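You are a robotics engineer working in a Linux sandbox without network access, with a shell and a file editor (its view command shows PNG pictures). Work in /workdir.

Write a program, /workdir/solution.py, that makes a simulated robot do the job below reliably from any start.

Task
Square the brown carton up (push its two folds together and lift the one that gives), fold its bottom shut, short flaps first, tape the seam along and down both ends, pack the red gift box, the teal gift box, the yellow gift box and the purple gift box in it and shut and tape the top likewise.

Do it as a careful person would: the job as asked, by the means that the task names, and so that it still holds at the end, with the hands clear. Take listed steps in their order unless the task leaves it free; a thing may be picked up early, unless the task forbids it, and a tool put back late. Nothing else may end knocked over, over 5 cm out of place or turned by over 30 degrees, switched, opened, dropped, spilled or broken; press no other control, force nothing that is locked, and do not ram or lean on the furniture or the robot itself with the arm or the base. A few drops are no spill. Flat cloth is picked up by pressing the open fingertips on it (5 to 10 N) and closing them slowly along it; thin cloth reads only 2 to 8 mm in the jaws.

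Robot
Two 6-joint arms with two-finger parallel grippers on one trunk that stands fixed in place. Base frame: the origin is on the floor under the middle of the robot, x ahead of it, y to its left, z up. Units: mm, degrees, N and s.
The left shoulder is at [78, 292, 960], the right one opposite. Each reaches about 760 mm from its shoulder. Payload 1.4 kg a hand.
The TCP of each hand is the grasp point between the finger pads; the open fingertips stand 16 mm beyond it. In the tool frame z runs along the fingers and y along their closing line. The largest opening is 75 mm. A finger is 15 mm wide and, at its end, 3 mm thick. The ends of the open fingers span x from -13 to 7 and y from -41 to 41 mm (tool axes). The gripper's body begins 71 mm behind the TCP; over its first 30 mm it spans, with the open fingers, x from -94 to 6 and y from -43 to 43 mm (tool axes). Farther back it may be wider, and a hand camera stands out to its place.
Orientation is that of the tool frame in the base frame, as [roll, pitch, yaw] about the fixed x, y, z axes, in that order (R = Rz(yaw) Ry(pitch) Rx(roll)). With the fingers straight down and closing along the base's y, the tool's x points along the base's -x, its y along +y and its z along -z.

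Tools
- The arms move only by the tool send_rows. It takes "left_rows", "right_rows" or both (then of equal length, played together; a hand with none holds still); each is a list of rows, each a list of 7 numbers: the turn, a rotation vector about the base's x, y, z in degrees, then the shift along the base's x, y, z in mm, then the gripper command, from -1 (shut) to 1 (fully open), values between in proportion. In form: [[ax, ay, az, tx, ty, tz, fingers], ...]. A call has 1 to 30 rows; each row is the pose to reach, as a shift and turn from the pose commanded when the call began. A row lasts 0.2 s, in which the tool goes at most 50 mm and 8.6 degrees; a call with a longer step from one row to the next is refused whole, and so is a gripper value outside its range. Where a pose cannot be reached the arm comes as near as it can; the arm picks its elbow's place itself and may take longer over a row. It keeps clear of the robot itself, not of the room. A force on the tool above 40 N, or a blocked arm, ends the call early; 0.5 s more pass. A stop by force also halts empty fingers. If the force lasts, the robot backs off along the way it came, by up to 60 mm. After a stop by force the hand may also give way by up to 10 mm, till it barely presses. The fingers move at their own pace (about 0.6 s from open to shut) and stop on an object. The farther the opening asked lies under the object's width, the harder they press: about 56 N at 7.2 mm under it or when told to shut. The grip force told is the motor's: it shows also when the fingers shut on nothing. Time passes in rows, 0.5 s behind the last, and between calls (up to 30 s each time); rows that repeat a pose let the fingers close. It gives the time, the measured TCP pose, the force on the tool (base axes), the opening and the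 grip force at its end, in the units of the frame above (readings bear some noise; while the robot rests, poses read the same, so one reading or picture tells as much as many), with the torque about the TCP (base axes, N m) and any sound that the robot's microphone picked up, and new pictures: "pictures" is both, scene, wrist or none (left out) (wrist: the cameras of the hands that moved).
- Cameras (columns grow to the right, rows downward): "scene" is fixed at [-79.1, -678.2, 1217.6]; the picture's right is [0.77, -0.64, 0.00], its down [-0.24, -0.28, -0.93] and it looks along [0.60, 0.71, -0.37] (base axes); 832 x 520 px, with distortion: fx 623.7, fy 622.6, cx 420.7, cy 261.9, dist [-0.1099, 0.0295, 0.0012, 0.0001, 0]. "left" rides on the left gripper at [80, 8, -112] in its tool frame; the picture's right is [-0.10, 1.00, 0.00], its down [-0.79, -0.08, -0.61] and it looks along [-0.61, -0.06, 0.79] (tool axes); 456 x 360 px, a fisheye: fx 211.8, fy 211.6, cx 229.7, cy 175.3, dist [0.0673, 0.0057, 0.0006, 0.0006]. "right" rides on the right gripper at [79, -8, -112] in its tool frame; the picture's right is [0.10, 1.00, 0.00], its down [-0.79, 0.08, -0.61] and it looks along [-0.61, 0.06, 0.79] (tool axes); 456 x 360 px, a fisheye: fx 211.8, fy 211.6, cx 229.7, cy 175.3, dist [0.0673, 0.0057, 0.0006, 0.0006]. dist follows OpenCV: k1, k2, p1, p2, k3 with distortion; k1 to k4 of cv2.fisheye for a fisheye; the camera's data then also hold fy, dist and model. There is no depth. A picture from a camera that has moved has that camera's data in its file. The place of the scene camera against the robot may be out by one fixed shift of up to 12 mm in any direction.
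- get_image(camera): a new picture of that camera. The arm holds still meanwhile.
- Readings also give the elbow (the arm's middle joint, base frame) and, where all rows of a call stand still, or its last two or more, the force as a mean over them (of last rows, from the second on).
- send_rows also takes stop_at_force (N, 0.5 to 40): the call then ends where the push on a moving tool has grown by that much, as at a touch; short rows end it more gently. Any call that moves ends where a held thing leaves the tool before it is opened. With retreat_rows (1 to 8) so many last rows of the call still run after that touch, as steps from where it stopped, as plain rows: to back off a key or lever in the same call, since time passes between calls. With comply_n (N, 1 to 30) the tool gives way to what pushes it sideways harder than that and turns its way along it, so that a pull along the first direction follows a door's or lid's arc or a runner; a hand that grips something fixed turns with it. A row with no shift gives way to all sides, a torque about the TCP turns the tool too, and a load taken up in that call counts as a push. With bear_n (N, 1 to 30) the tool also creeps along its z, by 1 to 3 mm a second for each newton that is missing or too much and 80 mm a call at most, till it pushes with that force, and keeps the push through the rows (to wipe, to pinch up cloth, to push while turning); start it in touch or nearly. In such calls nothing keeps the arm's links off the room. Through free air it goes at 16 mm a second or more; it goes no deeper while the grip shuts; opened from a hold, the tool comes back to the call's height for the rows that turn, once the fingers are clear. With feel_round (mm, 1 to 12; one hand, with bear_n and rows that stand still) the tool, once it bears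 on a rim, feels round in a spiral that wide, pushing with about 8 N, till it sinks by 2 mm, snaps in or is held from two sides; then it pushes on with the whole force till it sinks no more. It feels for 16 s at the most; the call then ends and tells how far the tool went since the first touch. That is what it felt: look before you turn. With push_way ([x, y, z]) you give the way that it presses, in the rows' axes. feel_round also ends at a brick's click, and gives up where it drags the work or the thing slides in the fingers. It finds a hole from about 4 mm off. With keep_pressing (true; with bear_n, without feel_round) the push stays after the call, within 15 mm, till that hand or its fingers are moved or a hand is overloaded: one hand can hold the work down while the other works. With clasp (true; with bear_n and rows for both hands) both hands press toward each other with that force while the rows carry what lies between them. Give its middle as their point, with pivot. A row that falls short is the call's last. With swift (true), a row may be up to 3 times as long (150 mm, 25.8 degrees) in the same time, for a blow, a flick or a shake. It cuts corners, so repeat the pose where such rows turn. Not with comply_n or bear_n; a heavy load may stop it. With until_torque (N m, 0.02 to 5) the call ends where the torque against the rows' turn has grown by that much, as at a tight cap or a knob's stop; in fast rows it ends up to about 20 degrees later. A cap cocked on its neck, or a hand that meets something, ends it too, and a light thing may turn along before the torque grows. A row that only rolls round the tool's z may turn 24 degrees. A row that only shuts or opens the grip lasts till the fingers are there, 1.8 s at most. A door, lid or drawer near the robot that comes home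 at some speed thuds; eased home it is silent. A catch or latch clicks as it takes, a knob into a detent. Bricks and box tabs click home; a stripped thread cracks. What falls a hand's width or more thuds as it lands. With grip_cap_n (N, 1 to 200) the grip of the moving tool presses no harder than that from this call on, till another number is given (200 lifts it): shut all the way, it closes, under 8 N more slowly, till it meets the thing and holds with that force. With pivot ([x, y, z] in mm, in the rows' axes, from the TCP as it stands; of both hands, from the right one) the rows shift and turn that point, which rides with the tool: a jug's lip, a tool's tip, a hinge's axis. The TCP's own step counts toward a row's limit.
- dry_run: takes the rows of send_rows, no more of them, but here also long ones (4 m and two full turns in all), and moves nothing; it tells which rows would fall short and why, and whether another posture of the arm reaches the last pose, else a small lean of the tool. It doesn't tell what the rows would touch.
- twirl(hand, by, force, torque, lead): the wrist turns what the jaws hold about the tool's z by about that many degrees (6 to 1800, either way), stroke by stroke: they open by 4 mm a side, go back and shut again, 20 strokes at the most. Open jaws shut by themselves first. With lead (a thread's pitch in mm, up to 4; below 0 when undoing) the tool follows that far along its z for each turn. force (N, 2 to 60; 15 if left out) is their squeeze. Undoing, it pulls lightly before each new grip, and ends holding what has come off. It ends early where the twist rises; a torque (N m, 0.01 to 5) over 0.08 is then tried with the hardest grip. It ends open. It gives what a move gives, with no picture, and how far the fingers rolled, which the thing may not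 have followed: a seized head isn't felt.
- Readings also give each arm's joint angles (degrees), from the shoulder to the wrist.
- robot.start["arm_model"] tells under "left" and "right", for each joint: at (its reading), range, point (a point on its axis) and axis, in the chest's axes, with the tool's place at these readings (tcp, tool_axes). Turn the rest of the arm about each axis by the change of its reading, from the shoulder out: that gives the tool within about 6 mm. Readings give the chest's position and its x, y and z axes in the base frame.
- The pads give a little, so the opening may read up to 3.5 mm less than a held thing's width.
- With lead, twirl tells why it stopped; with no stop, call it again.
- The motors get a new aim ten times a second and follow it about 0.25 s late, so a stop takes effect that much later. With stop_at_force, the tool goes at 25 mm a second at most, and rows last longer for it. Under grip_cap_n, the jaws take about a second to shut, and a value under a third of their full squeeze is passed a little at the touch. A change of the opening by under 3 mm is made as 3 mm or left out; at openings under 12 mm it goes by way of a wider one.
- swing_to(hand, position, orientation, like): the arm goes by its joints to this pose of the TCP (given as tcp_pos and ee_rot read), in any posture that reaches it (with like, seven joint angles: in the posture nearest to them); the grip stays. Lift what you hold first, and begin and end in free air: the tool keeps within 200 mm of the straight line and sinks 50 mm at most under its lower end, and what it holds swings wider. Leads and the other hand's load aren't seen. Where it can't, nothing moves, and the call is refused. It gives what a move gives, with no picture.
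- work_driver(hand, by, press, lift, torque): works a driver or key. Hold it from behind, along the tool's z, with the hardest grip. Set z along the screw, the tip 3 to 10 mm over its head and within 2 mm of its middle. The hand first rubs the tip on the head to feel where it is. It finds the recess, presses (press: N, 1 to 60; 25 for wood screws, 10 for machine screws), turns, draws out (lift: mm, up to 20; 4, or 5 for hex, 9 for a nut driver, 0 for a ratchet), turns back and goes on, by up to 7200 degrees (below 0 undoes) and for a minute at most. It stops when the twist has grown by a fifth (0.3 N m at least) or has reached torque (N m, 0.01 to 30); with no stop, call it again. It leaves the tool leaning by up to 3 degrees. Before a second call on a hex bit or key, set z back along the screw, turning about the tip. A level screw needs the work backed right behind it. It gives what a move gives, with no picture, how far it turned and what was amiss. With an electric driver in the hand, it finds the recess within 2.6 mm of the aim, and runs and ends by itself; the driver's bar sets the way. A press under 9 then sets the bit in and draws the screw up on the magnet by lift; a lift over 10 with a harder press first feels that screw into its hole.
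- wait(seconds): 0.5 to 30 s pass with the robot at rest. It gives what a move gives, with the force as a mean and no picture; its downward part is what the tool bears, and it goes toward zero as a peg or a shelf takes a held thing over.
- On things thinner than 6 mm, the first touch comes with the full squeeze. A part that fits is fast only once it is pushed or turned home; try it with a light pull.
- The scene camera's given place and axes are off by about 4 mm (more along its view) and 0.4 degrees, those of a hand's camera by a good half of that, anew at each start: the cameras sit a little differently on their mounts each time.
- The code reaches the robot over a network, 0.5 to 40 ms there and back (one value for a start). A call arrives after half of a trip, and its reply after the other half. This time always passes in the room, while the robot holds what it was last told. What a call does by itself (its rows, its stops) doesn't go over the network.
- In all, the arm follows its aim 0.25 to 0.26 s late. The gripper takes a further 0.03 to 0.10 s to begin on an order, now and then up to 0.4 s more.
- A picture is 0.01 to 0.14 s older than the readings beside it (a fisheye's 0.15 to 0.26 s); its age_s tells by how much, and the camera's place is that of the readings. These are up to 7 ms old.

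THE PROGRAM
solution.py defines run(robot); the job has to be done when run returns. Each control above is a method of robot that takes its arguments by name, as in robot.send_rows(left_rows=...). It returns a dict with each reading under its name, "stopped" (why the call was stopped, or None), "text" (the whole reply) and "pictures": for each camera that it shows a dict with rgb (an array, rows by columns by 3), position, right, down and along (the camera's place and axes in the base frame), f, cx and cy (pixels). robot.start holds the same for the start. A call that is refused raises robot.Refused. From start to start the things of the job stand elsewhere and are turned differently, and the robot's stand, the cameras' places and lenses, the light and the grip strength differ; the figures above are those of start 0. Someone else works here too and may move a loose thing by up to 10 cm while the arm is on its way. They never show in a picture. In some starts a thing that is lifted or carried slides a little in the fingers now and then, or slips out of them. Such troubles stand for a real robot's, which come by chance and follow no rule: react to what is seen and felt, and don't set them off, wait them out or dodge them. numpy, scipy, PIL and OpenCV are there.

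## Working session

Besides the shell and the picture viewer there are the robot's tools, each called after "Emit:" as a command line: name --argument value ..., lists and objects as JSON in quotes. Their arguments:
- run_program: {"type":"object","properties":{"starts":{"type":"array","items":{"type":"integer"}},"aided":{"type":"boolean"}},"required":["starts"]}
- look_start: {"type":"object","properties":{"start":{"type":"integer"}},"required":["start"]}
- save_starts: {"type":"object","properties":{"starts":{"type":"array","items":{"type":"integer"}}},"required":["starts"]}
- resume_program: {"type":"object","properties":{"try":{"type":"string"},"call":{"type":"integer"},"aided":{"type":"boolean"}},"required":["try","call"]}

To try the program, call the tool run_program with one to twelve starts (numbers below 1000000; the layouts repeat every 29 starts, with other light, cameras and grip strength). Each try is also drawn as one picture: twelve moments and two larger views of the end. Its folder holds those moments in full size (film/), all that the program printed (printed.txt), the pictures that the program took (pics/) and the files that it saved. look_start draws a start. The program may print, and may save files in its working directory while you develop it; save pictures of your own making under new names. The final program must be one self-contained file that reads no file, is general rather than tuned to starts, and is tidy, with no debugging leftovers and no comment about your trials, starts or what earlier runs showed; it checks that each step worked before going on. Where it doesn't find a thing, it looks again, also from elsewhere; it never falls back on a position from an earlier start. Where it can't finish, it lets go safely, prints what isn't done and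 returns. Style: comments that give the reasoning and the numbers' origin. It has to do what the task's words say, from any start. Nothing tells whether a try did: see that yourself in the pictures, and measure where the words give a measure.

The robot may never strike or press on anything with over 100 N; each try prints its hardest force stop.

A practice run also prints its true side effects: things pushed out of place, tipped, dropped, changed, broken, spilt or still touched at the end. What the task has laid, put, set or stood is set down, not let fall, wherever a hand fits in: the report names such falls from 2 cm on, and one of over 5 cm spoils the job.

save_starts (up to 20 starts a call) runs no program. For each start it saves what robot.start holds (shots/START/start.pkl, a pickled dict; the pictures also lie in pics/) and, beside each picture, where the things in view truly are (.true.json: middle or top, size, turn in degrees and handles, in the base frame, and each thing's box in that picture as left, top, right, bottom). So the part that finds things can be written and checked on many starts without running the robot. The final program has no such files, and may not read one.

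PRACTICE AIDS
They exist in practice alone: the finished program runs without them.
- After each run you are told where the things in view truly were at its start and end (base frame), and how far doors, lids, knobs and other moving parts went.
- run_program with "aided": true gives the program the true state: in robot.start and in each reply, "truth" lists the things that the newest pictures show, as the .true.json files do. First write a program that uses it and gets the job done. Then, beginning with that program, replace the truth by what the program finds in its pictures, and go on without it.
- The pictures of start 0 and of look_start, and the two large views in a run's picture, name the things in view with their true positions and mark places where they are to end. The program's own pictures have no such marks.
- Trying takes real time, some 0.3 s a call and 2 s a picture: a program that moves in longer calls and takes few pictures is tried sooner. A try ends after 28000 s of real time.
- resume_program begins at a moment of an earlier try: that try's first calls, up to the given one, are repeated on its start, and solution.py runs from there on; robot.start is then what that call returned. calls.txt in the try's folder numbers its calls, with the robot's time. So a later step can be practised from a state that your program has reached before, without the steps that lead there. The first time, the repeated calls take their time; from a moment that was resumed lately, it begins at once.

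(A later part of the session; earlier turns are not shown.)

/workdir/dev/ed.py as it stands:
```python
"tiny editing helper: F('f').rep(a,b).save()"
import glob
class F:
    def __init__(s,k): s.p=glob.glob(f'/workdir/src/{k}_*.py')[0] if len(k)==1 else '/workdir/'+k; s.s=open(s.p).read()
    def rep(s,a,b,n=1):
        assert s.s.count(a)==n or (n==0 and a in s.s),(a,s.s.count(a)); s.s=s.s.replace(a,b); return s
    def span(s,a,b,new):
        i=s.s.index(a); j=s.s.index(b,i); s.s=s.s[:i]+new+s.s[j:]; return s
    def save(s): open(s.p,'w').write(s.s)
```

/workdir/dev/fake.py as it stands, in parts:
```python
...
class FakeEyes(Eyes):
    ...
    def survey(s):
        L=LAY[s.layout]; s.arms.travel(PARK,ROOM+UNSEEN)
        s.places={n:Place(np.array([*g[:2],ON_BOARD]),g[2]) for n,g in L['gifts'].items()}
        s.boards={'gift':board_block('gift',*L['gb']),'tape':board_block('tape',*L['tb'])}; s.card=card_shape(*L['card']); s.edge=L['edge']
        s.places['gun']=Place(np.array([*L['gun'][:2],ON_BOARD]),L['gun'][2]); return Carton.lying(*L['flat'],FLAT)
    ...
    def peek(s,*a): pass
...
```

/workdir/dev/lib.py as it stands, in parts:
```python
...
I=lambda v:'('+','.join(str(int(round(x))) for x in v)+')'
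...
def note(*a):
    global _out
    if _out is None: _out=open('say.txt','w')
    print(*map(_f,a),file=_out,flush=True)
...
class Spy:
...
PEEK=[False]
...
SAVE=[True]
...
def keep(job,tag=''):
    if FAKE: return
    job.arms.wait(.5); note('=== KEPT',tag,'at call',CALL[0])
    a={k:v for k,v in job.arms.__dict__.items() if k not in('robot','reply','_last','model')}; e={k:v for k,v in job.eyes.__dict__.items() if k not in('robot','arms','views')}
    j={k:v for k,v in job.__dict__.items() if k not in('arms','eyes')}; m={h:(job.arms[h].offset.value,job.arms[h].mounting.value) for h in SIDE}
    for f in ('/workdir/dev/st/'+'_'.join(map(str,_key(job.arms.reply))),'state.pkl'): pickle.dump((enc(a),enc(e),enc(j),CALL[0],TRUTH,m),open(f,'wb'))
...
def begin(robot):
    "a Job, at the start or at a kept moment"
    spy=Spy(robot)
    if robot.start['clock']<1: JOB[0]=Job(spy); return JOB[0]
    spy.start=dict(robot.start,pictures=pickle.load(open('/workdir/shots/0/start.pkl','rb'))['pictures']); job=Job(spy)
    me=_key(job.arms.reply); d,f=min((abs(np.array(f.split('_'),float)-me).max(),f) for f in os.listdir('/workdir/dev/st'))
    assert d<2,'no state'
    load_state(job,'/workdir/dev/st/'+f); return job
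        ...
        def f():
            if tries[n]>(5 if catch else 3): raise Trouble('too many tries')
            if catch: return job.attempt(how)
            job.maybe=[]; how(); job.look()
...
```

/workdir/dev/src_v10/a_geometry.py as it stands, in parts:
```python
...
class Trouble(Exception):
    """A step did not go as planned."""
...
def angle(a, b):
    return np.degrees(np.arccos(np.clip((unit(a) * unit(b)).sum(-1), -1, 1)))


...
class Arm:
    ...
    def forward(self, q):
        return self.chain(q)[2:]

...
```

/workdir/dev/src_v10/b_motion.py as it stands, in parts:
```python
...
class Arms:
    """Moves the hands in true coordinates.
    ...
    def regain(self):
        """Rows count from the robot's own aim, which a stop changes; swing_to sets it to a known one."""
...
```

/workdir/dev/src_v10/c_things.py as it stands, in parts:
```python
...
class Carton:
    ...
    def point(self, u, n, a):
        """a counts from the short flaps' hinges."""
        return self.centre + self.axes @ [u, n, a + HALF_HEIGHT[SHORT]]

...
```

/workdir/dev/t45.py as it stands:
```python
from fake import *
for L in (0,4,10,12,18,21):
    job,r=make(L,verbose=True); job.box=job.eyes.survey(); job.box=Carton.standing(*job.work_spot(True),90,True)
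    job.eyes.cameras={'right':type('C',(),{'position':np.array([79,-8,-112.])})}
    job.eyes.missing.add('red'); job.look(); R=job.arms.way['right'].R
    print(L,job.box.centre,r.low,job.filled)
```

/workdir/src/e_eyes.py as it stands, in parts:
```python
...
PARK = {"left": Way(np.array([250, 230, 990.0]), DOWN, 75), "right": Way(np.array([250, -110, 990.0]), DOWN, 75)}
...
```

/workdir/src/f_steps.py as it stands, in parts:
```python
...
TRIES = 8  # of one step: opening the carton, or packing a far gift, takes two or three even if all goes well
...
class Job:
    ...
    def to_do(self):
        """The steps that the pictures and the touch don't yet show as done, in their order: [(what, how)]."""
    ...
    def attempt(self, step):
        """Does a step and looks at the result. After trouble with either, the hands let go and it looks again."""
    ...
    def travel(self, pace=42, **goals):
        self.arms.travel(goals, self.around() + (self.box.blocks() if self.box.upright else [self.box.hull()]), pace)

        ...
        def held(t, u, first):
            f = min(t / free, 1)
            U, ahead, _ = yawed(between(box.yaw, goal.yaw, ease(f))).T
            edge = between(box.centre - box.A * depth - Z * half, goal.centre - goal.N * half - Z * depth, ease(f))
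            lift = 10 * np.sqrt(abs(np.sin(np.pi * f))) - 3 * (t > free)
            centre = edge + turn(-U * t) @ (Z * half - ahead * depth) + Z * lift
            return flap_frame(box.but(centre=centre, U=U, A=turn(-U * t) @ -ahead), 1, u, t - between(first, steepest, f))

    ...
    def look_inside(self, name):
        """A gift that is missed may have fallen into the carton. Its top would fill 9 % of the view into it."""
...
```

```bash
cd /workdir; cat dev/build.py; cat > dev/exp.py <<'EOF'
# rehearsal of the recovery: the program itself opens the fingers on the way
START=int(os.getcwd().split('start')[-1]) if 'start' in os.getcwd() else 0
RNG=np.random.default_rng(START+7); DROPS={'gun':0,'gift':2*(START%2==0)}; COUNT={}
_play=Arms.play
def play(s,tracks,**k):
    job=JOB[0]; names=[f.function for f in __import__('inspect').stack(0)]
    for h in list(COUNT):
        if h not in job.carried: del COUNT[h]
    for h,(name,_,_) in (job.carried.items() if job and 'let_go' not in names else ()):
        kind='gun' if name=='gun' else 'gift'
        if h not in COUNT: COUNT[h]=[0,RNG.integers(4,40),RNG.random()<.4]
        if h in tracks and DROPS[kind] and COUNT[h][2] and not job.tied:
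            n=len(tracks[h])
            if 0<=COUNT[h][1]<n and 'release' not in names and 'leave_gun' not in names:
                r=COUNT[h][1]; DROPS[kind]-=1; COUNT[h][2]=False
                T={g:t[np.minimum(np.arange(r+4),len(t)-1)].copy() for g,t in tracks.items()}; T[h][r:,6]=min(s.held[h].width+16,75)
                p,R=s[h].forward(T[h][r,:6]+s[h].offset.value); note('DROP',name,h,'row',r,names[1:4],I(p+R@s.held[h].centre),'tilt',round(angle(R[:,2],-Z)))
                _play(s,T); T={g:np.tile(t[-1],(5,1)) for g,t in T.items()}; T[h][:,6]=0
                try: _play(s,T)
                finally: s.regain()
                raise Trouble('not dropped?')
            COUNT[h][1]-=n
    return _play(s,tracks,**k)
Arms.play=play
def run(robot):
    job=begin(robot); PEEK[0]=True; SAVE[0]=True; tries=Counter(); looked=set()
    try:
        if job.box is None: job.box=job.eyes.survey()
        while steps:=job.to_do():
            what,how=steps[0]; tries[what]+=1
            if tries[what]>TRIES: raise Trouble('too many tries')
            note('==',what); job.attempt(how)
            if what.startswith(('pack','stand it on its bottom')) and len(job.filled) in (0,2,4) and len(job.filled) not in looked:
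                looked.add(len(job.filled)); note('PROBE',*job.filled); real=job.eyes.in_carton
                job.eyes.in_carton=lambda *a:(real(*a)[0],0)
                job.look_inside('red'); del job.eyes.in_carton; job.eyes.peek('right'); job.travel(**PARK)
            keep(job,what)
        note('DONE')
    except Trouble as t: note('GIVE UP',t); job.eyes.peek('scene','right','left')
EOF
python3 dev/build.py; cd dev; python3 t45.py 2>&1 | grep -v -E "^spot" | tail -40
```

```text
"build.py [final|dev] : concatenates src/*.py (and dev/harness.py + dev/exp.py) into solution.py"
import sys,glob,re
mode=sys.argv[1] if len(sys.argv)>1 else 'dev'
src='\n\n'.join(open(f).read() for f in sorted(glob.glob('/workdir/src/[a-z]_*.py')))
if mode=='final':
    src='\n'.join(l for l in src.split('\n') if not l.rstrip().endswith('# DEV'))
    open('/workdir/solution.py','w').write(src)
else:
    open('/workdir/dev/lib.py','w').write("import os\nos.environ['OMP_NUM_THREADS']=os.environ['OPENBLAS_NUM_THREADS']='1'\n"+src+'\n\n'+open('/workdir/dev/harness.py').read())
    open('/workdir/solution.py','w').write(open('/workdir/dev/lib.py').read()+'\n\n'+open('/workdir/dev/exp.py').read())
travel {'left': (262, 30), 'right': (376, 54)}
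choose right 0.1 11.6 [[0.67 -0.69 0.27] [0.22 -0.16 -0.96]]
travel {'left': (399, 26), 'right': (769, 19)}
travel {'left': (399, 31), 'right': (758, 20)}
0 [ 482.8 -145.6  792.5] {'ml': 7, 'cl': 7, 'mr': 2, 'cr': 2, 'gap': 99, 'ol': 43, 'bl': 60, 'or': 60, 'br': 60} {'red': (-76, 40, (0, -14))}
travel {'left': (276, 35), 'right': (424, 54)}
choose right 0.0 13.3 [[0.1 0.96 0.24] [0.02 0.24 -0.97]]
travel {'left': (410, 26), 'right': (806, 12)}
travel {'left': (410, 31), 'right': (751, 17)}
4 [ 488.3 -142.7  792.5] {'ml': 8, 'cl': 8, 'mr': 7, 'cr': 7, 'gap': 99, 'ol': 43, 'bl': 60, 'or': 60, 'br': 60} {'red': (-76, 40, (0, -14))}
travel {'left': (268, 35), 'right': (395, 54)}
choose right 0.0 12.5 [[0.7 -0.67 0.25] [0.18 -0.18 -0.97]]
travel {'left': (402, 26), 'right': (824, 14)}
travel {'left': (402, 31), 'right': (775, 16)}
10 [ 490.7 -149.9  792.5] {'ml': 7, 'cl': 7, 'mr': 5, 'cr': 5, 'gap': 99, 'ol': 43, 'bl': 60, 'or': 60, 'br': 60} {'red': (-76, 40, (0, -14))}
travel {'left': (287, 35), 'right': (437, 54)}
choose right 0.0 16.6 [[0.47 -0.85 0.25] [0.12 -0.22 -0.97]]
travel {'left': (411, 26), 'right': (727, 27)}
travel {'left': (411, 30), 'right': (719, 23)}
12 [ 484.4 -219.1  792.5] {'ml': 9, 'cl': 8, 'mr': 10, 'cr': 10, 'gap': 99, 'ol': 43, 'bl': 60, 'or': 60, 'br': 60} {'red': (-76, 40, (0, -14))}
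travel {'left': (222, 35), 'right': (457, 54)}
choose right 0.0 18.1 [[0.1 0.96 0.24] [0.02 0.24 -0.97]]
travel {'left': (378, 26), 'right': (823, 12)}
travel {'left': (378, 30), 'right': (759, 17)}
18 [ 494.1 -145.8  792.5] {'ml': 3, 'cl': 3, 'mr': 12, 'cr': 11, 'gap': 99, 'ol': 43, 'bl': 60, 'or': 60, 'br': 60} {'red': (-76, 40, (0, -14))}
travel {'left': (329, 35), 'right': (432, 54)}
choose right 0.0 15.7 [[0.1 0.96 0.24] [0.02 0.24 -0.97]]
travel {'left': (427, 26), 'right': (817, 12)}
travel {'left': (427, 31), 'right': (763, 17)}
21 [ 485.3 -151.   792.5] {'ml': 11, 'cl': 11, 'mr': 9, 'cr': 9, 'gap': 99, 'ol': 43, 'bl': 60, 'or': 60, 'br': 60} {'red': (-76, 40, (0, -14))}
```

```bash
cd /workdir/dev; python3 - <<'EOF'
from ed import F
F('f').rep("box.point(0, 0, 235)","box.point(0, 0, 245)").rep("point=lens, opening=75)","point=lens, opening=75, want=24)").save()
EOF
cd ..; python3 dev/build.py; cd dev; python3 t45.py 2>&1 | grep -E "^choose"
```

```text
choose right 0.3 11.5 [[0.12 0.95 0.28] [0.13 0.26 -0.96]]
choose right 0.0 14.9 [[0.17 0.95 0.26] [0.05 0.25 -0.97]]
choose right 0.0 12.6 [[0.71 -0.66 0.25] [0.19 -0.15 -0.97]]
choose right 0.0 14.4 [[0.47 -0.85 0.25] [0.12 -0.22 -0.97]]
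choose right 0.0 17.0 [[0.1 0.96 0.24] [0.02 0.24 -0.97]]
choose right 0.0 13.5 [[0.1 0.96 0.24] [0.02 0.24 -0.97]]
```

Emit:
run_program --starts '[312,313,314,315,316,317,318,319,320,321,322,323]' --aided true

```text
start 312: the program crashed; ended at 757 s after 408 calls; force stops 0; side effects: none; picture: runs/104_start312/film.png
truly, at the start (base frame, mm): red gift box middle [545.0, 194.0, 786.0], turned 165.0 degrees; brown carton inside top [466.0, -113.0, 818.0], turned -106.0 degrees; teal gift box middle [449.0, 224.0, 786.0], turned 158.0 degrees; yellow gift box middle [515.0, 99.0, 786.0], turned 160.0 degrees; purple gift box middle [419.0, 129.0, 786.0], turned 167.0 degrees; brown carton front bottom flap middle [423.0, -101.0, 742.0], turned to 0.0 degrees (shut 90.0, open 0.0); brown carton left bottom flap middle [437.0, -68.0, 748.0], turned to 0.0 degrees (shut 90.0, open 0.0); brown carton back bottom flap middle [383.0, -245.0, 751.0], turned to 0.0 degrees (shut 90.0, open 0.0); gift board middle [482.0, 161.0, 744.0], turned 162.0 degrees; brown carton left wall middle [518.0, -91.0, 748.0], turned to 2.0 degrees (shut 90.0, open 0.0); brown carton back wall middle [468.0, -269.0, 751.0], turned to 178.0 degrees (shut 90.0, open 0.0); brown carton left top flap middle [600.0, -114.0, 748.0], turned to 0.0 degrees (shut 90.0, open 0.0); brown carton front top flap middle [594.0, -149.0, 742.0], turned to 0.0 degrees (shut 90.0, open 0.0); brown carton back top flap middle [554.0, -293.0, 751.0], turned to 0.0 degrees (shut 90.0, open 0.0)
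truly, at the end (base frame, mm): brown carton middle [545.0, -111.0, 792.0], turned -54.0 degrees; red gift box middle [545.0, 194.0, 786.0], turned 165.0 degrees; brown carton inside top [483.0, -156.0, 748.0], turned -54.0 degrees; teal gift box middle [449.0, 224.0, 786.0], turned 158.0 degrees; yellow gift box middle [515.0, 99.0, 786.0], turned 160.0 degrees; purple gift box middle [419.0, 129.0, 786.0], turned 167.0 degrees; brown carton left top flap middle [418.0, -66.0, 877.0], turned to 0.0 degrees (shut 90.0, open 0.0); brown carton back top flap middle [422.0, -202.0, 881.0], turned to 1.2 degrees (shut 90.0, open 0.0); brown carton front top flap middle [545.0, -111.0, 881.0], turned to 0.2 degrees (shut 90.0, open 0.0); brown carton left wall middle [418.0, -66.0, 792.0], turned to 89.3 degrees (shut 90.0, open 0.0); brown carton right top flap middle [548.0, -247.0, 877.0], turned to -0.0 degrees (shut 90.0, open 0.0); brown carton back wall middle [421.0, -202.0, 792.0], turned to 90.7 degrees (shut 90.0, open 0.0); brown carton left bottom flap middle [440.0, -97.0, 746.0], turned to 90.6 degrees (shut 90.0, open 0.0); brown carton back bottom flap middle [452.0, -180.0, 742.0], turned to 90.1 degrees (shut 90.0, open 0.0); brown carton front bottom flap middle [514.0, -133.0, 742.0], turned to 90.2 degrees (shut 90.0, open 0.0); brown carton right wall middle [548.0, -248.0, 792.0], turned to 89.3 degrees (shut 90.0, open 0.0)
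truly, parts that move: brown carton front bottom flap turns from 90 (shut) to 0 (open) degrees: 0 at the start, -1.1 to 90.4 on the way, 90.2 at the end; brown carton left bottom flap turns from 90 (shut) to 0 (open) degrees: 0 at the start, 0 to 155 on the way, 90.6 at the end; brown carton back bottom flap turns from 90 (shut) to 0 (open) degrees: 0 at the start, -11.2 to 90.3 on the way, 90.1 at the end; brown carton left wall turns from 90 (shut) to 0 (open) degrees: 2 at the start, 2 to 135 on the way, 89.3 at the end; brown carton back wall turns from 90 (shut) to 0 (open) degrees: 178 at the start, 45 to 178 on the way, 90.7 at the end; brown carton left top flap turns from 90 (shut) to 0 (open) degrees: 0 at the start, 0 to 0 on the way, 0 at the end; brown carton front top flap turns from 90 (shut) to 0 (open) degrees: 0 at the start, -11.6 to 11.6 on the way, 0.2 at the end; brown carton back top flap turns from 90 (shut) to 0 (open) degrees: 0 at the start, 0 to 2.2 on the way, 1.2 at the end
Trouble: the left fingertip has missed the lower layer
Trouble: the left fingertip has missed the lower layer
Traceback (most recent call last):
  File "solution.py", line 2759, in run
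    job.look_inside('red'); del job.eyes.in_carton; job.eyes.peek('right'); job.travel(**PARK)
    ~~~~~~~~~~~~~~~^^^^^^^
  File "solution.py", line 2413, in look_inside
    if eyes.in_carton(name, spots, box)[1] > 0.015:
       ~~~~~~~~~~~~~~^^^^^^^^^^^^^^^^^^
  File "solution.py", line 2758, in <lambda>
    job.eyes.in_carton=lambda *a:(real(*a)[0],0)
                                  ~~~~^^^^
  File "solution.py", line 1431, in in_carton
    view = self.take("right")
  File "solution.py", line 1223, in take
    taken(self, name, picture, joints)  # DEV
    ~~~~~^^^^^^^^^^^^^^^^^^^^^^^^^^^^^
  File "solution.py", line 2599, in taken
    pickle.dump((name,picture,joints,(lambda b:b[b[:,2]<ALOFT])(np.vstack([e.arms.body(h) for h in SIDE]))+[0,0,0,3],dict(TRUTH),enc(JOB[0].box),enc({k:v for k,v in e.__dict__.items() if k not in('robot','arms','cameras','views')})),open(f'take{CALL[0]}.pkl','wb'))
    ~~~~~~~~~~~^^^^^^^^^^^^^^^^^^^^^^^^^^^^^^^^^^^^^^^^^^^^^^^^^^^^^^^^^^^^^^^^^^^^^^^^^^^^^^^^^^^^^^^^^^^^^^^^^^^^^^^^^^^^^^^^^^^^^^^^^^^^^^^^^^^^^^^^^^^^^^^^^^^^^^^^^^^^^^^^^^^^^^^^^^^^^^^^^^^^^^^^^^^^^^^^^^^^^^^^^^^^^^^^^^^^^^^^^^^^^^^^^^^^^^^^^^^^^^^^^^^^^^^^^^
AttributeError: Can't get local object 'run.<locals>.<lambda>'

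start 313: the program crashed; ended at 696 s after 378 calls; force stops 0; side effects: none; picture: runs/104_start313/film.png
truly, at the start (base frame, mm): brown carton middle [480.0, -175.0, 742.0], turned -78.0 degrees; red gift box middle [505.0, 147.0, 786.0], turned 175.0 degrees; brown carton inside top [437.0, -185.0, 818.0], turned -78.0 degrees; teal gift box middle [406.0, 161.0, 786.0], turned 168.0 degrees; yellow gift box middle [491.0, 48.0, 786.0], turned 170.0 degrees; purple gift box middle [392.0, 62.0, 786.0], turned 177.0 degrees; brown carton left bottom flap middle [390.0, -159.0, 748.0], turned to 0.0 degrees (shut 90.0, open 0.0); brown carton front bottom flap middle [394.0, -194.0, 742.0], turned to 0.0 degrees (shut 90.0, open 0.0); gift board middle [448.0, 104.0, 744.0], turned 172.0 degrees; brown carton left wall middle [473.0, -141.0, 748.0], turned to 2.0 degrees (shut 90.0, open 0.0); brown carton back bottom flap middle [426.0, -341.0, 751.0], turned to 0.0 degrees (shut 90.0, open 0.0); brown carton left top flap middle [556.0, -122.0, 748.0], turned to 0.0 degrees (shut 90.0, open 0.0); brown carton right bottom flap middle [437.0, -374.0, 744.0], turned to -0.0 degrees (shut 90.0, open 0.0); brown carton back wall middle [513.0, -321.0, 751.0], turned to 178.0 degrees (shut 90.0, open 0.0); brown carton front top flap middle [567.0, -156.0, 742.0], turned to 0.0 degrees (shut 90.0, open 0.0); brown carton right wall middle [520.0, -356.0, 744.0], turned to 2.0 degrees (shut 90.0, open 0.0)
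truly, at the end (base frame, mm): brown carton middle [544.0, -134.0, 792.0], turned -54.0 degrees; red gift box middle [505.0, 147.0, 786.0], turned 175.0 degrees; brown carton inside top [482.0, -179.0, 748.0], turned -54.0 degrees; teal gift box middle [406.0, 161.0, 786.0], turned 168.0 degrees; yellow gift box middle [491.0, 48.0, 786.0], turned 170.0 degrees; purple gift box middle [392.0, 62.0, 786.0], turned 177.0 degrees; brown carton left top flap middle [417.0, -89.0, 877.0], turned to 0.0 degrees (shut 90.0, open 0.0); brown carton back top flap middle [421.0, -225.0, 881.0], turned to 1.2 degrees (shut 90.0, open 0.0); brown carton front top flap middle [544.0, -134.0, 881.0], turned to 0.3 degrees (shut 90.0, open 0.0); brown carton left wall middle [417.0, -89.0, 792.0], turned to 89.0 degrees (shut 90.0, open 0.0); brown carton right top flap middle [548.0, -271.0, 877.0], turned to -0.0 degrees (shut 90.0, open 0.0); brown carton back wall middle [421.0, -226.0, 792.0], turned to 91.0 degrees (shut 90.0, open 0.0); brown carton left bottom flap middle [440.0, -120.0, 746.0], turned to 90.5 degrees (shut 90.0, open 0.0); brown carton back bottom flap middle [452.0, -203.0, 742.0], turned to 90.2 degrees (shut 90.0, open 0.0); brown carton front bottom flap middle [513.0, -156.0, 742.0], turned to 90.3 degrees (shut 90.0, open 0.0); brown carton right wall middle [548.0, -271.0, 792.0], turned to 89.0 degrees (shut 90.0, open 0.0)
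truly, parts that move: brown carton left bottom flap turns from 90 (shut) to 0 (open) degrees: 0 at the start, 0 to 154.3 on the way, 90.5 at the end; brown carton front bottom flap turns from 90 (shut) to 0 (open) degrees: 0 at the start, -0.5 to 90.4 on the way, 90.3 at the end; brown carton left wall turns from 90 (shut) to 0 (open) degrees: 2 at the start, 2 to 135 on the way, 89 at the end; brown carton back bottom flap turns from 90 (shut) to 0 (open) degrees: 0 at the start, -11.4 to 90.4 on the way, 90.2 at the end; brown carton left top flap turns from 90 (shut) to 0 (open) degrees: 0 at the start, 0 to 0 on the way, 0 at the end; brown carton right bottom flap turns from 90 (shut) to 0 (open) degrees: -0 at the start, -0.9 to 150.5 on the way, 90 at the end; brown carton back wall turns from 90 (shut) to 0 (open) degrees: 178 at the start, 45 to 178 on the way, 91 at the end; brown carton front top flap turns from 90 (shut) to 0 (open) degrees: 0 at the start, -10.7 to 11.5 on the way, 0.3 at the end
Traceback (most recent call last):
  File "solution.py", line 2759, in run
    job.look_inside('red'); del job.eyes.in_carton; job.eyes.peek('right'); job.travel(**PARK)
    ~~~~~~~~~~~~~~~^^^^^^^
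  File "solution.py", line 2413, in look_inside
    if eyes.in_carton(name, spots, box)[1] > 0.015:
       ~~~~~~~~~~~~~~^^^^^^^^^^^^^^^^^^
  File "solution.py", line 2758, in <lambda>
    job.eyes.in_carton=lambda *a:(real(*a)[0],0)
                                  ~~~~^^^^
  File "solution.py", line 1431, in in_carton
    view = self.take("right")
  File "solution.py", line 1223, in take
    taken(self, name, picture, joints)  # DEV
    ~~~~~^^^^^^^^^^^^^^^^^^^^^^^^^^^^^
  File "solution.py", line 2599, in taken
    pickle.dump((name,picture,joints,(lambda b:b[b[:,2]<ALOFT])(np.vstack([e.arms.body(h) for h in SIDE]))+[0,0,0,3],dict(TRUTH),enc(JOB[0].box),enc({k:v for k,v in e.__dict__.items() if k not in('robot','arms','cameras','views')})),open(f'take{CALL[0]}.pkl','wb'))
    ~~~~~~~~~~~^^^^^^^^^^^^^^^^^^^^^^^^^^^^^^^^^^^^^^^^^^^^^^^^^^^^^^^^^^^^^^^^^^^^^^^^^^^^^^^^^^^^^^^^^^^^^^^^^^^^^^^^^^^^^^^^^^^^^^^^^^^^^^^^^^^^^^^^^^^^^^^^^^^^^^^^^^^^^^^^^^^^^^^^^^^^^^^^^^^^^^^^^^^^^^^^^^^^^^^^^^^^^^^^^^^^^^^^^^^^^^^^^^^^^^^^^^^^^^^^^^^^^^^^^^
AttributeError: Can't get local object 'run.<locals>.<lambda>'

start 314: the program crashed; ended at 655 s after 340 calls; force stops 0; side effects: none; picture: runs/104_start314/film.png
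truly, at the start (base frame, mm): brown carton middle [464.0, -165.0, 742.0], turned -86.0 degrees; red gift box middle [455.0, 30.0, 786.0], turned 19.0 degrees; brown carton inside top [419.0, -168.0, 818.0], turned -86.0 degrees; teal gift box middle [551.0, 57.0, 786.0], turned 12.0 degrees; yellow gift box middle [427.0, 126.0, 786.0], turned 14.0 degrees; purple gift box middle [523.0, 153.0, 786.0], turned 21.0 degrees; brown carton left bottom flap middle [377.0, -135.0, 748.0], turned to 0.0 degrees (shut 90.0, open 0.0); gift board middle [489.0, 92.0, 744.0], turned 16.0 degrees; brown carton front bottom flap middle [375.0, -171.0, 742.0], turned to 0.0 degrees (shut 90.0, open 0.0); brown carton left wall middle [461.0, -130.0, 748.0], turned to 2.0 degrees (shut 90.0, open 0.0); brown carton back bottom flap middle [384.0, -320.0, 751.0], turned to 0.0 degrees (shut 90.0, open 0.0); brown carton right bottom flap middle [390.0, -355.0, 744.0], turned to -0.0 degrees (shut 90.0, open 0.0); brown carton left top flap middle [546.0, -125.0, 748.0], turned to 0.0 degrees (shut 90.0, open 0.0); brown carton back wall middle [473.0, -315.0, 751.0], turned to 178.0 degrees (shut 90.0, open 0.0); brown carton front top flap middle [552.0, -159.0, 742.0], turned to 0.0 degrees (shut 90.0, open 0.0); brown carton right wall middle [475.0, -350.0, 744.0], turned to 2.0 degrees (shut 90.0, open 0.0)
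truly, at the end (base frame, mm): brown carton middle [540.0, -157.0, 792.0], turned -54.0 degrees; red gift box middle [455.0, 30.0, 786.0], turned 19.0 degrees; brown carton inside top [479.0, -202.0, 748.0], turned -54.0 degrees; teal gift box middle [551.0, 57.0, 786.0], turned 12.0 degrees; yellow gift box middle [427.0, 126.0, 786.0], turned 14.0 degrees; purple gift box middle [523.0, 153.0, 786.0], turned 21.0 degrees; brown carton back top flap middle [418.0, -249.0, 881.0], turned to 1.2 degrees (shut 90.0, open 0.0); brown carton right top flap middle [546.0, -293.0, 877.0], turned to -0.0 degrees (shut 90.0, open 0.0); brown carton front top flap middle [541.0, -156.0, 881.0], turned to -0.8 degrees (shut 90.0, open 0.0); brown carton left top flap middle [412.0, -113.0, 877.0], turned to 0.0 degrees (shut 90.0, open 0.0); brown carton back wall middle [418.0, -249.0, 792.0], turned to 90.6 degrees (shut 90.0, open 0.0); brown carton right wall middle [545.0, -293.0, 792.0], turned to 89.4 degrees (shut 90.0, open 0.0); brown carton right bottom flap middle [523.0, -262.0, 746.0], turned to 89.9 degrees (shut 90.0, open 0.0); brown carton back bottom flap middle [448.0, -227.0, 742.0], turned to 90.1 degrees (shut 90.0, open 0.0); brown carton left wall middle [412.0, -113.0, 792.0], turned to 89.4 degrees (shut 90.0, open 0.0); brown carton front bottom flap middle [510.0, -179.0, 742.0], turned to 90.2 degrees (shut 90.0, open 0.0)
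truly, parts that move: brown carton left bottom flap turns from 90 (shut) to 0 (open) degrees: 0 at the start, 0 to 154.3 on the way, 91 at the end; brown carton front bottom flap turns from 90 (shut) to 0 (open) degrees: 0 at the start, -0.7 to 90.3 on the way, 90.2 at the end; brown carton left wall turns from 90 (shut) to 0 (open) degrees: 2 at the start, 2 to 135 on the way, 89.4 at the end; brown carton back bottom flap turns from 90 (shut) to 0 (open) degrees: 0 at the start, -12 to 90.3 on the way, 90.1 at the end; brown carton right bottom flap turns from 90 (shut) to 0 (open) degrees: -0 at the start, -2 to 145.9 on the way, 89.9 at the end; brown carton left top flap turns from 90 (shut) to 0 (open) degrees: 0 at the start, 0 to 0 on the way, 0 at the end; brown carton back wall turns from 90 (shut) to 0 (open) degrees: 178 at the start, 45 to 178 on the way, 90.6 at the end; brown carton front top flap turns from 90 (shut) to 0 (open) degrees: 0 at the start, -2.6 to 4.3 on the way, -0.8 at the end
Traceback (most recent call last):
  File "solution.py", line 2759, in run
    job.look_inside('red'); del job.eyes.in_carton; job.eyes.peek('right'); job.travel(**PARK)
    ~~~~~~~~~~~~~~~^^^^^^^
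  File "solution.py", line 2413, in look_inside
    if eyes.in_carton(name, spots, box)[1] > 0.015:
       ~~~~~~~~~~~~~~^^^^^^^^^^^^^^^^^^
  File "solution.py", line 2758, in <lambda>
    job.eyes.in_carton=lambda *a:(real(*a)[0],0)
                                  ~~~~^^^^
  File "solution.py", line 1431, in in_carton
    view = self.take("right")
  File "solution.py", line 1223, in take
    taken(self, name, picture, joints)  # DEV
    ~~~~~^^^^^^^^^^^^^^^^^^^^^^^^^^^^^
  File "solution.py", line 2599, in taken
    pickle.dump((name,picture,joints,(lambda b:b[b[:,2]<ALOFT])(np.vstack([e.arms.body(h) for h in SIDE]))+[0,0,0,3],dict(TRUTH),enc(JOB[0].box),enc({k:v for k,v in e.__dict__.items() if k not in('robot','arms','cameras','views')})),open(f'take{CALL[0]}.pkl','wb'))
    ~~~~~~~~~~~^^^^^^^^^^^^^^^^^^^^^^^^^^^^^^^^^^^^^^^^^^^^^^^^^^^^^^^^^^^^^^^^^^^^^^^^^^^^^^^^^^^^^^^^^^^^^^^^^^^^^^^^^^^^^^^^^^^^^^^^^^^^^^^^^^^^^^^^^^^^^^^^^^^^^^^^^^^^^^^^^^^^^^^^^^^^^^^^^^^^^^^^^^^^^^^^^^^^^^^^^^^^^^^^^^^^^^^^^^^^^^^^^^^^^^^^^^^^^^^^^^^^^^^^^^
AttributeError: Can't get local object 'run.<locals>.<lambda>'

start 315: the program crashed; ended at 642 s after 337 calls; force stops 0; side effects: none; picture: runs/104_start315/film.png
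truly, at the start (base frame, mm): red gift box middle [452.0, 134.0, 786.0], turned -1.0 degrees; brown carton inside top [515.0, -111.0, 818.0], turned -114.0 degrees; teal gift box middle [551.0, 127.0, 786.0], turned -8.0 degrees; yellow gift box middle [459.0, 233.0, 786.0], turned -6.0 degrees; purple gift box middle [558.0, 226.0, 786.0], turned 1.0 degrees; brown carton front bottom flap middle [475.0, -94.0, 742.0], turned to 0.0 degrees (shut 90.0, open 0.0); brown carton back bottom flap middle [414.0, -231.0, 751.0], turned to 0.0 degrees (shut 90.0, open 0.0); gift board middle [505.0, 180.0, 744.0], turned -4.0 degrees; brown carton left bottom flap middle [492.0, -63.0, 748.0], turned to 0.0 degrees (shut 90.0, open 0.0); brown carton right bottom flap middle [404.0, -265.0, 744.0], turned to -0.0 degrees (shut 90.0, open 0.0); brown carton back wall middle [496.0, -267.0, 751.0], turned to 178.0 degrees (shut 90.0, open 0.0); brown carton left wall middle [570.0, -97.0, 748.0], turned to 2.0 degrees (shut 90.0, open 0.0)
truly, at the end (base frame, mm): brown carton middle [547.0, -109.0, 792.0], turned -54.0 degrees; red gift box middle [452.0, 134.0, 786.0], turned -1.0 degrees; brown carton inside top [485.0, -153.0, 748.0], turned -54.0 degrees; teal gift box middle [551.0, 127.0, 786.0], turned -8.0 degrees; yellow gift box middle [459.0, 233.0, 786.0], turned -6.0 degrees; purple gift box middle [558.0, 226.0, 786.0], turned 1.0 degrees; brown carton back top flap middle [423.0, -198.0, 881.0], turned to 1.1 degrees (shut 90.0, open 0.0); brown carton right top flap middle [550.0, -245.0, 877.0], turned to -0.0 degrees (shut 90.0, open 0.0); brown carton front top flap middle [547.0, -109.0, 881.0], turned to 0.3 degrees (shut 90.0, open 0.0);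 brown carton left top flap middle [420.0, -63.0, 877.0], turned to 0.0 degrees (shut 90.0, open 0.0); brown carton back wall middle [423.0, -199.0, 792.0], turned to 90.3 degrees (shut 90.0, open 0.0); brown carton right wall middle [550.0, -245.0, 792.0], turned to 89.7 degrees (shut 90.0, open 0.0); brown carton right bottom flap middle [528.0, -214.0, 746.0], turned to 90.0 degrees (shut 90.0, open 0.0); brown carton back bottom flap middle [454.0, -177.0, 742.0], turned to 90.2 degrees (shut 90.0, open 0.0); brown carton left wall middle [420.0, -63.0, 792.0], turned to 89.7 degrees (shut 90.0, open 0.0); brown carton front bottom flap middle [516.0, -131.0, 742.0], turned to 90.3 degrees (shut 90.0, open 0.0)
truly, parts that move: brown carton front bottom flap turns from 90 (shut) to 0 (open) degrees: 0 at the start, -1.4 to 90.4 on the way, 90.3 at the end; brown carton back bottom flap turns from 90 (shut) to 0 (open) degrees: 0 at the start, -12 to 90.4 on the way, 90.2 at the end; brown carton left bottom flap turns from 90 (shut) to 0 (open) degrees: 0 at the start, 0 to 155.3 on the way, 90.9 at the end; brown carton right bottom flap turns from 90 (shut) to 0 (open) degrees: -0 at the start, -0.5 to 147.1 on the way, 90 at the end; brown carton back wall turns from 90 (shut) to 0 (open) degrees: 178 at the start, 45 to 178 on the way, 90.3 at the end; brown carton left wall turns from 90 (shut) to 0 (open) degrees: 2 at the start, 2 to 135 on the way, 89.7 at the end; brown carton back top flap turns from 90 (shut) to 0 (open) degrees: 0 at the start, -0.1 to 2.2 on the way, 1.1 at the end; brown carton left top flap turns from 90 (shut) to 0 (open) degrees: 0 at the start, 0 to 0 on the way, 0 at the end
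Traceback (most recent call last):
  File "solution.py", line 2759, in run
    job.look_inside('red'); del job.eyes.in_carton; job.eyes.peek('right'); job.travel(**PARK)
    ~~~~~~~~~~~~~~~^^^^^^^
  File "solution.py", line 2413, in look_inside
    if eyes.in_carton(name, spots, box)[1] > 0.015:
       ~~~~~~~~~~~~~~^^^^^^^^^^^^^^^^^^
  File "solution.py", line 2758, in <lambda>
    job.eyes.in_carton=lambda *a:(real(*a)[0],0)
                                  ~~~~^^^^
  File "solution.py", line 1431, in in_carton
    view = self.take("right")
  File "solution.py", line 1223, in take
    taken(self, name, picture, joints)  # DEV
    ~~~~~^^^^^^^^^^^^^^^^^^^^^^^^^^^^^
  File "solution.py", line 2599, in taken
    pickle.dump((name,picture,joints,(lambda b:b[b[:,2]<ALOFT])(np.vstack([e.arms.body(h) for h in SIDE]))+[0,0,0,3],dict(TRUTH),enc(JOB[0].box),enc({k:v for k,v in e.__dict__.items() if k not in('robot','arms','cameras','views')})),open(f'take{CALL[0]}.pkl','wb'))
    ~~~~~~~~~~~^^^^^^^^^^^^^^^^^^^^^^^^^^^^^^^^^^^^^^^^^^^^^^^^^^^^^^^^^^^^^^^^^^^^^^^^^^^^^^^^^^^^^^^^^^^^^^^^^^^^^^^^^^^^^^^^^^^^^^^^^^^^^^^^^^^^^^^^^^^^^^^^^^^^^^^^^^^^^^^^^^^^^^^^^^^^^^^^^^^^^^^^^^^^^^^^^^^^^^^^^^^^^^^^^^^^^^^^^^^^^^^^^^^^^^^^^^^^^^^^^^^^^^^^^^
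AttributeError: Can't get local object 'run.<locals>.<lambda>'

start 316: the program crashed; ended at 630 s after 342 calls; force stops 0; side effects: none; picture: runs/104_start316/film.png
truly, at the start (base frame, mm): brown carton middle [471.0, -68.0, 742.0], turned -69.0 degrees; red gift box middle [433.0, 142.0, 786.0], turned 12.0 degrees; brown carton inside top [430.0, -84.0, 818.0], turned -69.0 degrees; teal gift box middle [532.0, 158.0, 786.0], turned 5.0 degrees; yellow gift box middle [418.0, 241.0, 786.0], turned 7.0 degrees; purple gift box middle [516.0, 257.0, 786.0], turned 14.0 degrees; brown carton left bottom flap middle [379.0, -66.0, 748.0], turned to 0.0 degrees (shut 90.0, open 0.0); brown carton front bottom flap middle [388.0, -100.0, 742.0], turned to 0.1 degrees (shut 90.0, open 0.0); gift board middle [475.0, 200.0, 744.0], turned 9.0 degrees; brown carton left wall middle [458.0, -35.0, 748.0], turned to 2.0 degrees (shut 90.0, open 0.0); brown carton back bottom flap middle [443.0, -240.0, 751.0], turned to 0.0 degrees (shut 90.0, open 0.0); brown carton right bottom flap middle [460.0, -271.0, 744.0], turned to -0.0 degrees (shut 90.0, open 0.0); brown carton left top flap middle [537.0, -4.0, 748.0], turned to 0.0 degrees (shut 90.0, open 0.0); brown carton back wall middle [526.0, -207.0, 751.0], turned to 178.0 degrees (shut 90.0, open 0.0); brown carton front top flap middle [554.0, -35.0, 742.0], turned to 0.1 degrees (shut 90.0, open 0.0); brown carton right wall middle [539.0, -240.0, 744.0], turned to 2.0 degrees (shut 90.0, open 0.0)
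truly, at the end (base frame, mm): brown carton middle [543.0, -110.0, 792.0], turned -55.0 degrees; red gift box middle [433.0, 142.0, 786.0], turned 12.0 degrees; brown carton inside top [480.0, -154.0, 748.0], turned -55.0 degrees; teal gift box middle [532.0, 158.0, 786.0], turned 5.0 degrees; yellow gift box middle [418.0, 241.0, 786.0], turned 7.0 degrees; purple gift box middle [516.0, 257.0, 786.0], turned 14.0 degrees; brown carton back top flap middle [419.0, -200.0, 881.0], turned to 0.2 degrees (shut 90.0, open 0.0); brown carton right top flap middle [546.0, -246.0, 877.0], turned to -0.0 degrees (shut 90.0, open 0.0); brown carton front top flap middle [543.0, -110.0, 881.0], turned to 0.3 degrees (shut 90.0, open 0.0); brown carton left top flap middle [416.0, -64.0, 877.0], turned to 0.0 degrees (shut 90.0, open 0.0); brown carton back wall middle [419.0, -201.0, 792.0], turned to 90.8 degrees (shut 90.0, open 0.0); brown carton right wall middle [546.0, -247.0, 792.0], turned to 89.2 degrees (shut 90.0, open 0.0); brown carton right bottom flap middle [523.0, -216.0, 746.0], turned to 90.0 degrees (shut 90.0, open 0.0); brown carton back bottom flap middle [450.0, -178.0, 742.0], turned to 90.3 degrees (shut 90.0, open 0.0); brown carton left wall middle [416.0, -64.0, 792.0], turned to 89.2 degrees (shut 90.0, open 0.0); brown carton front bottom flap middle [512.0, -132.0, 742.0], turned to 90.3 degrees (shut 90.0, open 0.0)
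truly, parts that move: brown carton left bottom flap turns from 90 (shut) to 0 (open) degrees: 0 at the start, 0 to 151.9 on the way, 90 at the end; brown carton front bottom flap turns from 90 (shut) to 0 (open) degrees: 0.1 at the start, -0.4 to 90.4 on the way, 90.3 at the end; brown carton left wall turns from 90 (shut) to 0 (open) degrees: 2 at the start, 2 to 135 on the way, 89.2 at the end; brown carton back bottom flap turns from 90 (shut) to 0 (open) degrees: 0 at the start, -12 to 90.5 on the way, 90.3 at the end; brown carton right bottom flap turns from 90 (shut) to 0 (open) degrees: -0 at the start, -0.8 to 153.8 on the way, 90 at the end; brown carton left top flap turns from 90 (shut) to 0 (open) degrees: 0 at the start, 0 to 0 on the way, 0 at the end; brown carton back wall turns from 90 (shut) to 0 (open) degrees: 178 at the start, 45 to 178 on the way, 90.8 at the end; brown carton front top flap turns from 90 (shut) to 0 (open) degrees: 0.1 at the start, -11.3 to 11.7 on the way, 0.3 at the end
Traceback (most recent call last):
  File "solution.py", line 2759, in run
    job.look_inside('red'); del job.eyes.in_carton; job.eyes.peek('right'); job.travel(**PARK)
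    ~~~~~~~~~~~~~~~^^^^^^^
  File "solution.py", line 2413, in look_inside
    if eyes.in_carton(name, spots, box)[1] > 0.015:
       ~~~~~~~~~~~~~~^^^^^^^^^^^^^^^^^^
  File "solution.py", line 2758, in <lambda>
    job.eyes.in_carton=lambda *a:(real(*a)[0],0)
                                  ~~~~^^^^
  File "solution.py", line 1431, in in_carton
    view = self.take("right")
  File "solution.py", line 1223, in take
    taken(self, name, picture, joints)  # DEV
    ~~~~~^^^^^^^^^^^^^^^^^^^^^^^^^^^^^
  File "solution.py", line 2599, in taken
    pickle.dump((name,picture,joints,(lambda b:b[b[:,2]<ALOFT])(np.vstack([e.arms.body(h) for h in SIDE]))+[0,0,0,3],dict(TRUTH),enc(JOB[0].box),enc({k:v for k,v in e.__dict__.items() if k not in('robot','arms','cameras','views')})),open(f'take{CALL[0]}.pkl','wb'))
    ~~~~~~~~~~~^^^^^^^^^^^^^^^^^^^^^^^^^^^^^^^^^^^^^^^^^^^^^^^^^^^^^^^^^^^^^^^^^^^^^^^^^^^^^^^^^^^^^^^^^^^^^^^^^^^^^^^^^^^^^^^^^^^^^^^^^^^^^^^^^^^^^^^^^^^^^^^^^^^^^^^^^^^^^^^^^^^^^^^^^^^^^^^^^^^^^^^^^^^^^^^^^^^^^^^^^^^^^^^^^^^^^^^^^^^^^^^^^^^^^^^^^^^^^^^^^^^^^^^^^^
AttributeError: Can't get local object 'run.<locals>.<lambda>'

start 317: the program crashed; ended at 635 s after 342 calls; force stops 0; side effects: none; picture: runs/104_start317/film.png
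truly, at the start (base frame, mm): brown carton middle [457.0, -163.0, 742.0], turned -61.0 degrees; red gift box middle [568.0, 169.0, 786.0], turned 172.0 degrees; brown carton inside top [418.0, -185.0, 818.0], turned -61.0 degrees; teal gift box middle [470.0, 188.0, 786.0], turned 165.0 degrees; yellow gift box middle [548.0, 71.0, 786.0], turned 167.0 degrees; purple gift box middle [450.0, 90.0, 786.0], turned 174.0 degrees; brown carton left bottom flap middle [365.0, -174.0, 748.0], turned to 0.0 degrees (shut 90.0, open 0.0); brown carton front bottom flap middle [379.0, -207.0, 742.0], turned to 0.0 degrees (shut 90.0, open 0.0); brown carton left wall middle [439.0, -132.0, 748.0], turned to 2.0 degrees (shut 90.0, open 0.0); gift board middle [509.0, 129.0, 744.0], turned 169.0 degrees; brown carton left top flap middle [513.0, -91.0, 748.0], turned to 0.0 degrees (shut 90.0, open 0.0); brown carton front top flap middle [534.0, -119.0, 742.0], turned to 0.0 degrees (shut 90.0, open 0.0); brown carton back bottom flap middle [453.0, -337.0, 751.0], turned to 0.0 degrees (shut 90.0, open 0.0); brown carton back wall middle [530.0, -294.0, 751.0], turned to 178.0 degrees (shut 90.0, open 0.0); brown carton right bottom flap middle [474.0, -366.0, 744.0], turned to -0.0 degrees (shut 90.0, open 0.0); brown carton back top flap middle [608.0, -250.0, 751.0], turned to 0.0 degrees (shut 90.0, open 0.0)
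truly, at the end (base frame, mm): brown carton middle [543.0, -108.0, 792.0], turned -55.0 degrees; red gift box middle [568.0, 169.0, 786.0], turned 172.0 degrees; brown carton inside top [481.0, -153.0, 748.0], turned -55.0 degrees; teal gift box middle [470.0, 188.0, 786.0], turned 165.0 degrees; yellow gift box middle [548.0, 71.0, 786.0], turned 167.0 degrees; purple gift box middle [450.0, 90.0, 786.0], turned 174.0 degrees; brown carton back top flap middle [419.0, -199.0, 881.0], turned to 0.8 degrees (shut 90.0, open 0.0); brown carton right top flap middle [546.0, -245.0, 877.0], turned to -0.0 degrees (shut 90.0, open 0.0); brown carton front top flap middle [543.0, -109.0, 881.0], turned to 0.4 degrees (shut 90.0, open 0.0); brown carton left top flap middle [416.0, -63.0, 877.0], turned to 0.0 degrees (shut 90.0, open 0.0); brown carton back wall middle [419.0, -199.0, 792.0], turned to 90.7 degrees (shut 90.0, open 0.0); brown carton right wall middle [546.0, -245.0, 792.0], turned to 89.3 degrees (shut 90.0, open 0.0); brown carton right bottom flap middle [524.0, -214.0, 746.0], turned to 91.1 degrees (shut 90.0, open 0.0); brown carton back bottom flap middle [450.0, -177.0, 742.0], turned to 90.3 degrees (shut 90.0, open 0.0); brown carton left wall middle [416.0, -63.0, 792.0], turned to 89.3 degrees (shut 90.0, open 0.0); brown carton front bottom flap middle [512.0, -131.0, 742.0], turned to 90.4 degrees (shut 90.0, open 0.0)
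truly, parts that move: brown carton left bottom flap turns from 90 (shut) to 0 (open) degrees: 0 at the start, 0 to 156.1 on the way, 91.6 at the end; brown carton front bottom flap turns from 90 (shut) to 0 (open) degrees: 0 at the start, -0.9 to 90.5 on the way, 90.4 at the end; brown carton left wall turns from 90 (shut) to 0 (open) degrees: 2 at the start, 2 to 135 on the way, 89.3 at the end; brown carton left top flap turns from 90 (shut) to 0 (open) degrees: 0 at the start, 0 to 0 on the way, 0 at the end; brown carton front top flap turns from 90 (shut) to 0 (open) degrees: 0 at the start, -10.6 to 11.2 on the way, 0.4 at the end; brown carton back bottom flap turns from 90 (shut) to 0 (open) degrees: 0 at the start, -11.5 to 90.5 on the way, 90.3 at the end; brown carton back wall turns from 90 (shut) to 0 (open) degrees: 178 at the start, 45 to 178 on the way, 90.7 at the end; brown carton right bottom flap turns from 90 (shut) to 0 (open) degrees: -0 at the start, -0.8 to 152.8 on the way, 91.1 at the end
Traceback (most recent call last):
  File "solution.py", line 2759, in run
    job.look_inside('red'); del job.eyes.in_carton; job.eyes.peek('right'); job.travel(**PARK)
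    ~~~~~~~~~~~~~~~^^^^^^^
  File "solution.py", line 2413, in look_inside
    if eyes.in_carton(name, spots, box)[1] > 0.015:
       ~~~~~~~~~~~~~~^^^^^^^^^^^^^^^^^^
  File "solution.py", line 2758, in <lambda>
    job.eyes.in_carton=lambda *a:(real(*a)[0],0)
                                  ~~~~^^^^
  File "solution.py", line 1431, in in_carton
    view = self.take("right")
  File "solution.py", line 1223, in take
    taken(self, name, picture, joints)  # DEV
    ~~~~~^^^^^^^^^^^^^^^^^^^^^^^^^^^^^
  File "solution.py", line 2599, in taken
    pickle.dump((name,picture,joints,(lambda b:b[b[:,2]<ALOFT])(np.vstack([e.arms.body(h) for h in SIDE]))+[0,0,0,3],dict(TRUTH),enc(JOB[0].box),enc({k:v for k,v in e.__dict__.items() if k not in('robot','arms','cameras','views')})),open(f'take{CALL[0]}.pkl','wb'))
    ~~~~~~~~~~~^^^^^^^^^^^^^^^^^^^^^^^^^^^^^^^^^^^^^^^^^^^^^^^^^^^^^^^^^^^^^^^^^^^^^^^^^^^^^^^^^^^^^^^^^^^^^^^^^^^^^^^^^^^^^^^^^^^^^^^^^^^^^^^^^^^^^^^^^^^^^^^^^^^^^^^^^^^^^^^^^^^^^^^^^^^^^^^^^^^^^^^^^^^^^^^^^^^^^^^^^^^^^^^^^^^^^^^^^^^^^^^^^^^^^^^^^^^^^^^^^^^^^^^^^^
AttributeError: Can't get local object 'run.<locals>.<lambda>'

start 318: the program crashed; ended at 648 s after 340 calls; force stops 0; side effects: none; picture: runs/104_start318/film.png
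truly, at the start (base frame, mm): red gift box middle [461.0, 197.0, 786.0], turned 178.0 degrees; brown carton inside top [418.0, -123.0, 818.0], turned -90.0 degrees; teal gift box middle [362.0, 205.0, 786.0], turned 171.0 degrees; yellow gift box middle [453.0, 97.0, 786.0], turned 173.0 degrees; purple gift box middle [353.0, 106.0, 786.0], turned -180.0 degrees; brown carton left bottom flap middle [378.0, -88.0, 748.0], turned to 0.0 degrees (shut 90.0, open 0.0); brown carton front bottom flap middle [374.0, -123.0, 742.0], turned to 0.0 degrees (shut 90.0, open 0.0); brown carton left wall middle [463.0, -88.0, 748.0], turned to 2.0 degrees (shut 90.0, open 0.0); brown carton back bottom flap middle [373.0, -273.0, 751.0], turned to 0.0 degrees (shut 90.0, open 0.0); gift board middle [407.0, 151.0, 744.0], turned 175.0 degrees; brown carton right bottom flap middle [377.0, -308.0, 744.0], turned to -0.0 degrees (shut 90.0, open 0.0); brown carton back wall middle [462.0, -273.0, 751.0], turned to 178.0 degrees (shut 90.0, open 0.0); brown carton left top flap middle [548.0, -89.0, 748.0], turned to 0.0 degrees (shut 90.0, open 0.0); brown carton right wall middle [462.0, -309.0, 744.0], turned to 2.0 degrees (shut 90.0, open 0.0); brown carton front top flap middle [552.0, -124.0, 742.0], turned to 0.0 degrees (shut 90.0, open 0.0); brown carton back top flap middle [551.0, -274.0, 751.0], turned to 0.0 degrees (shut 90.0, open 0.0)
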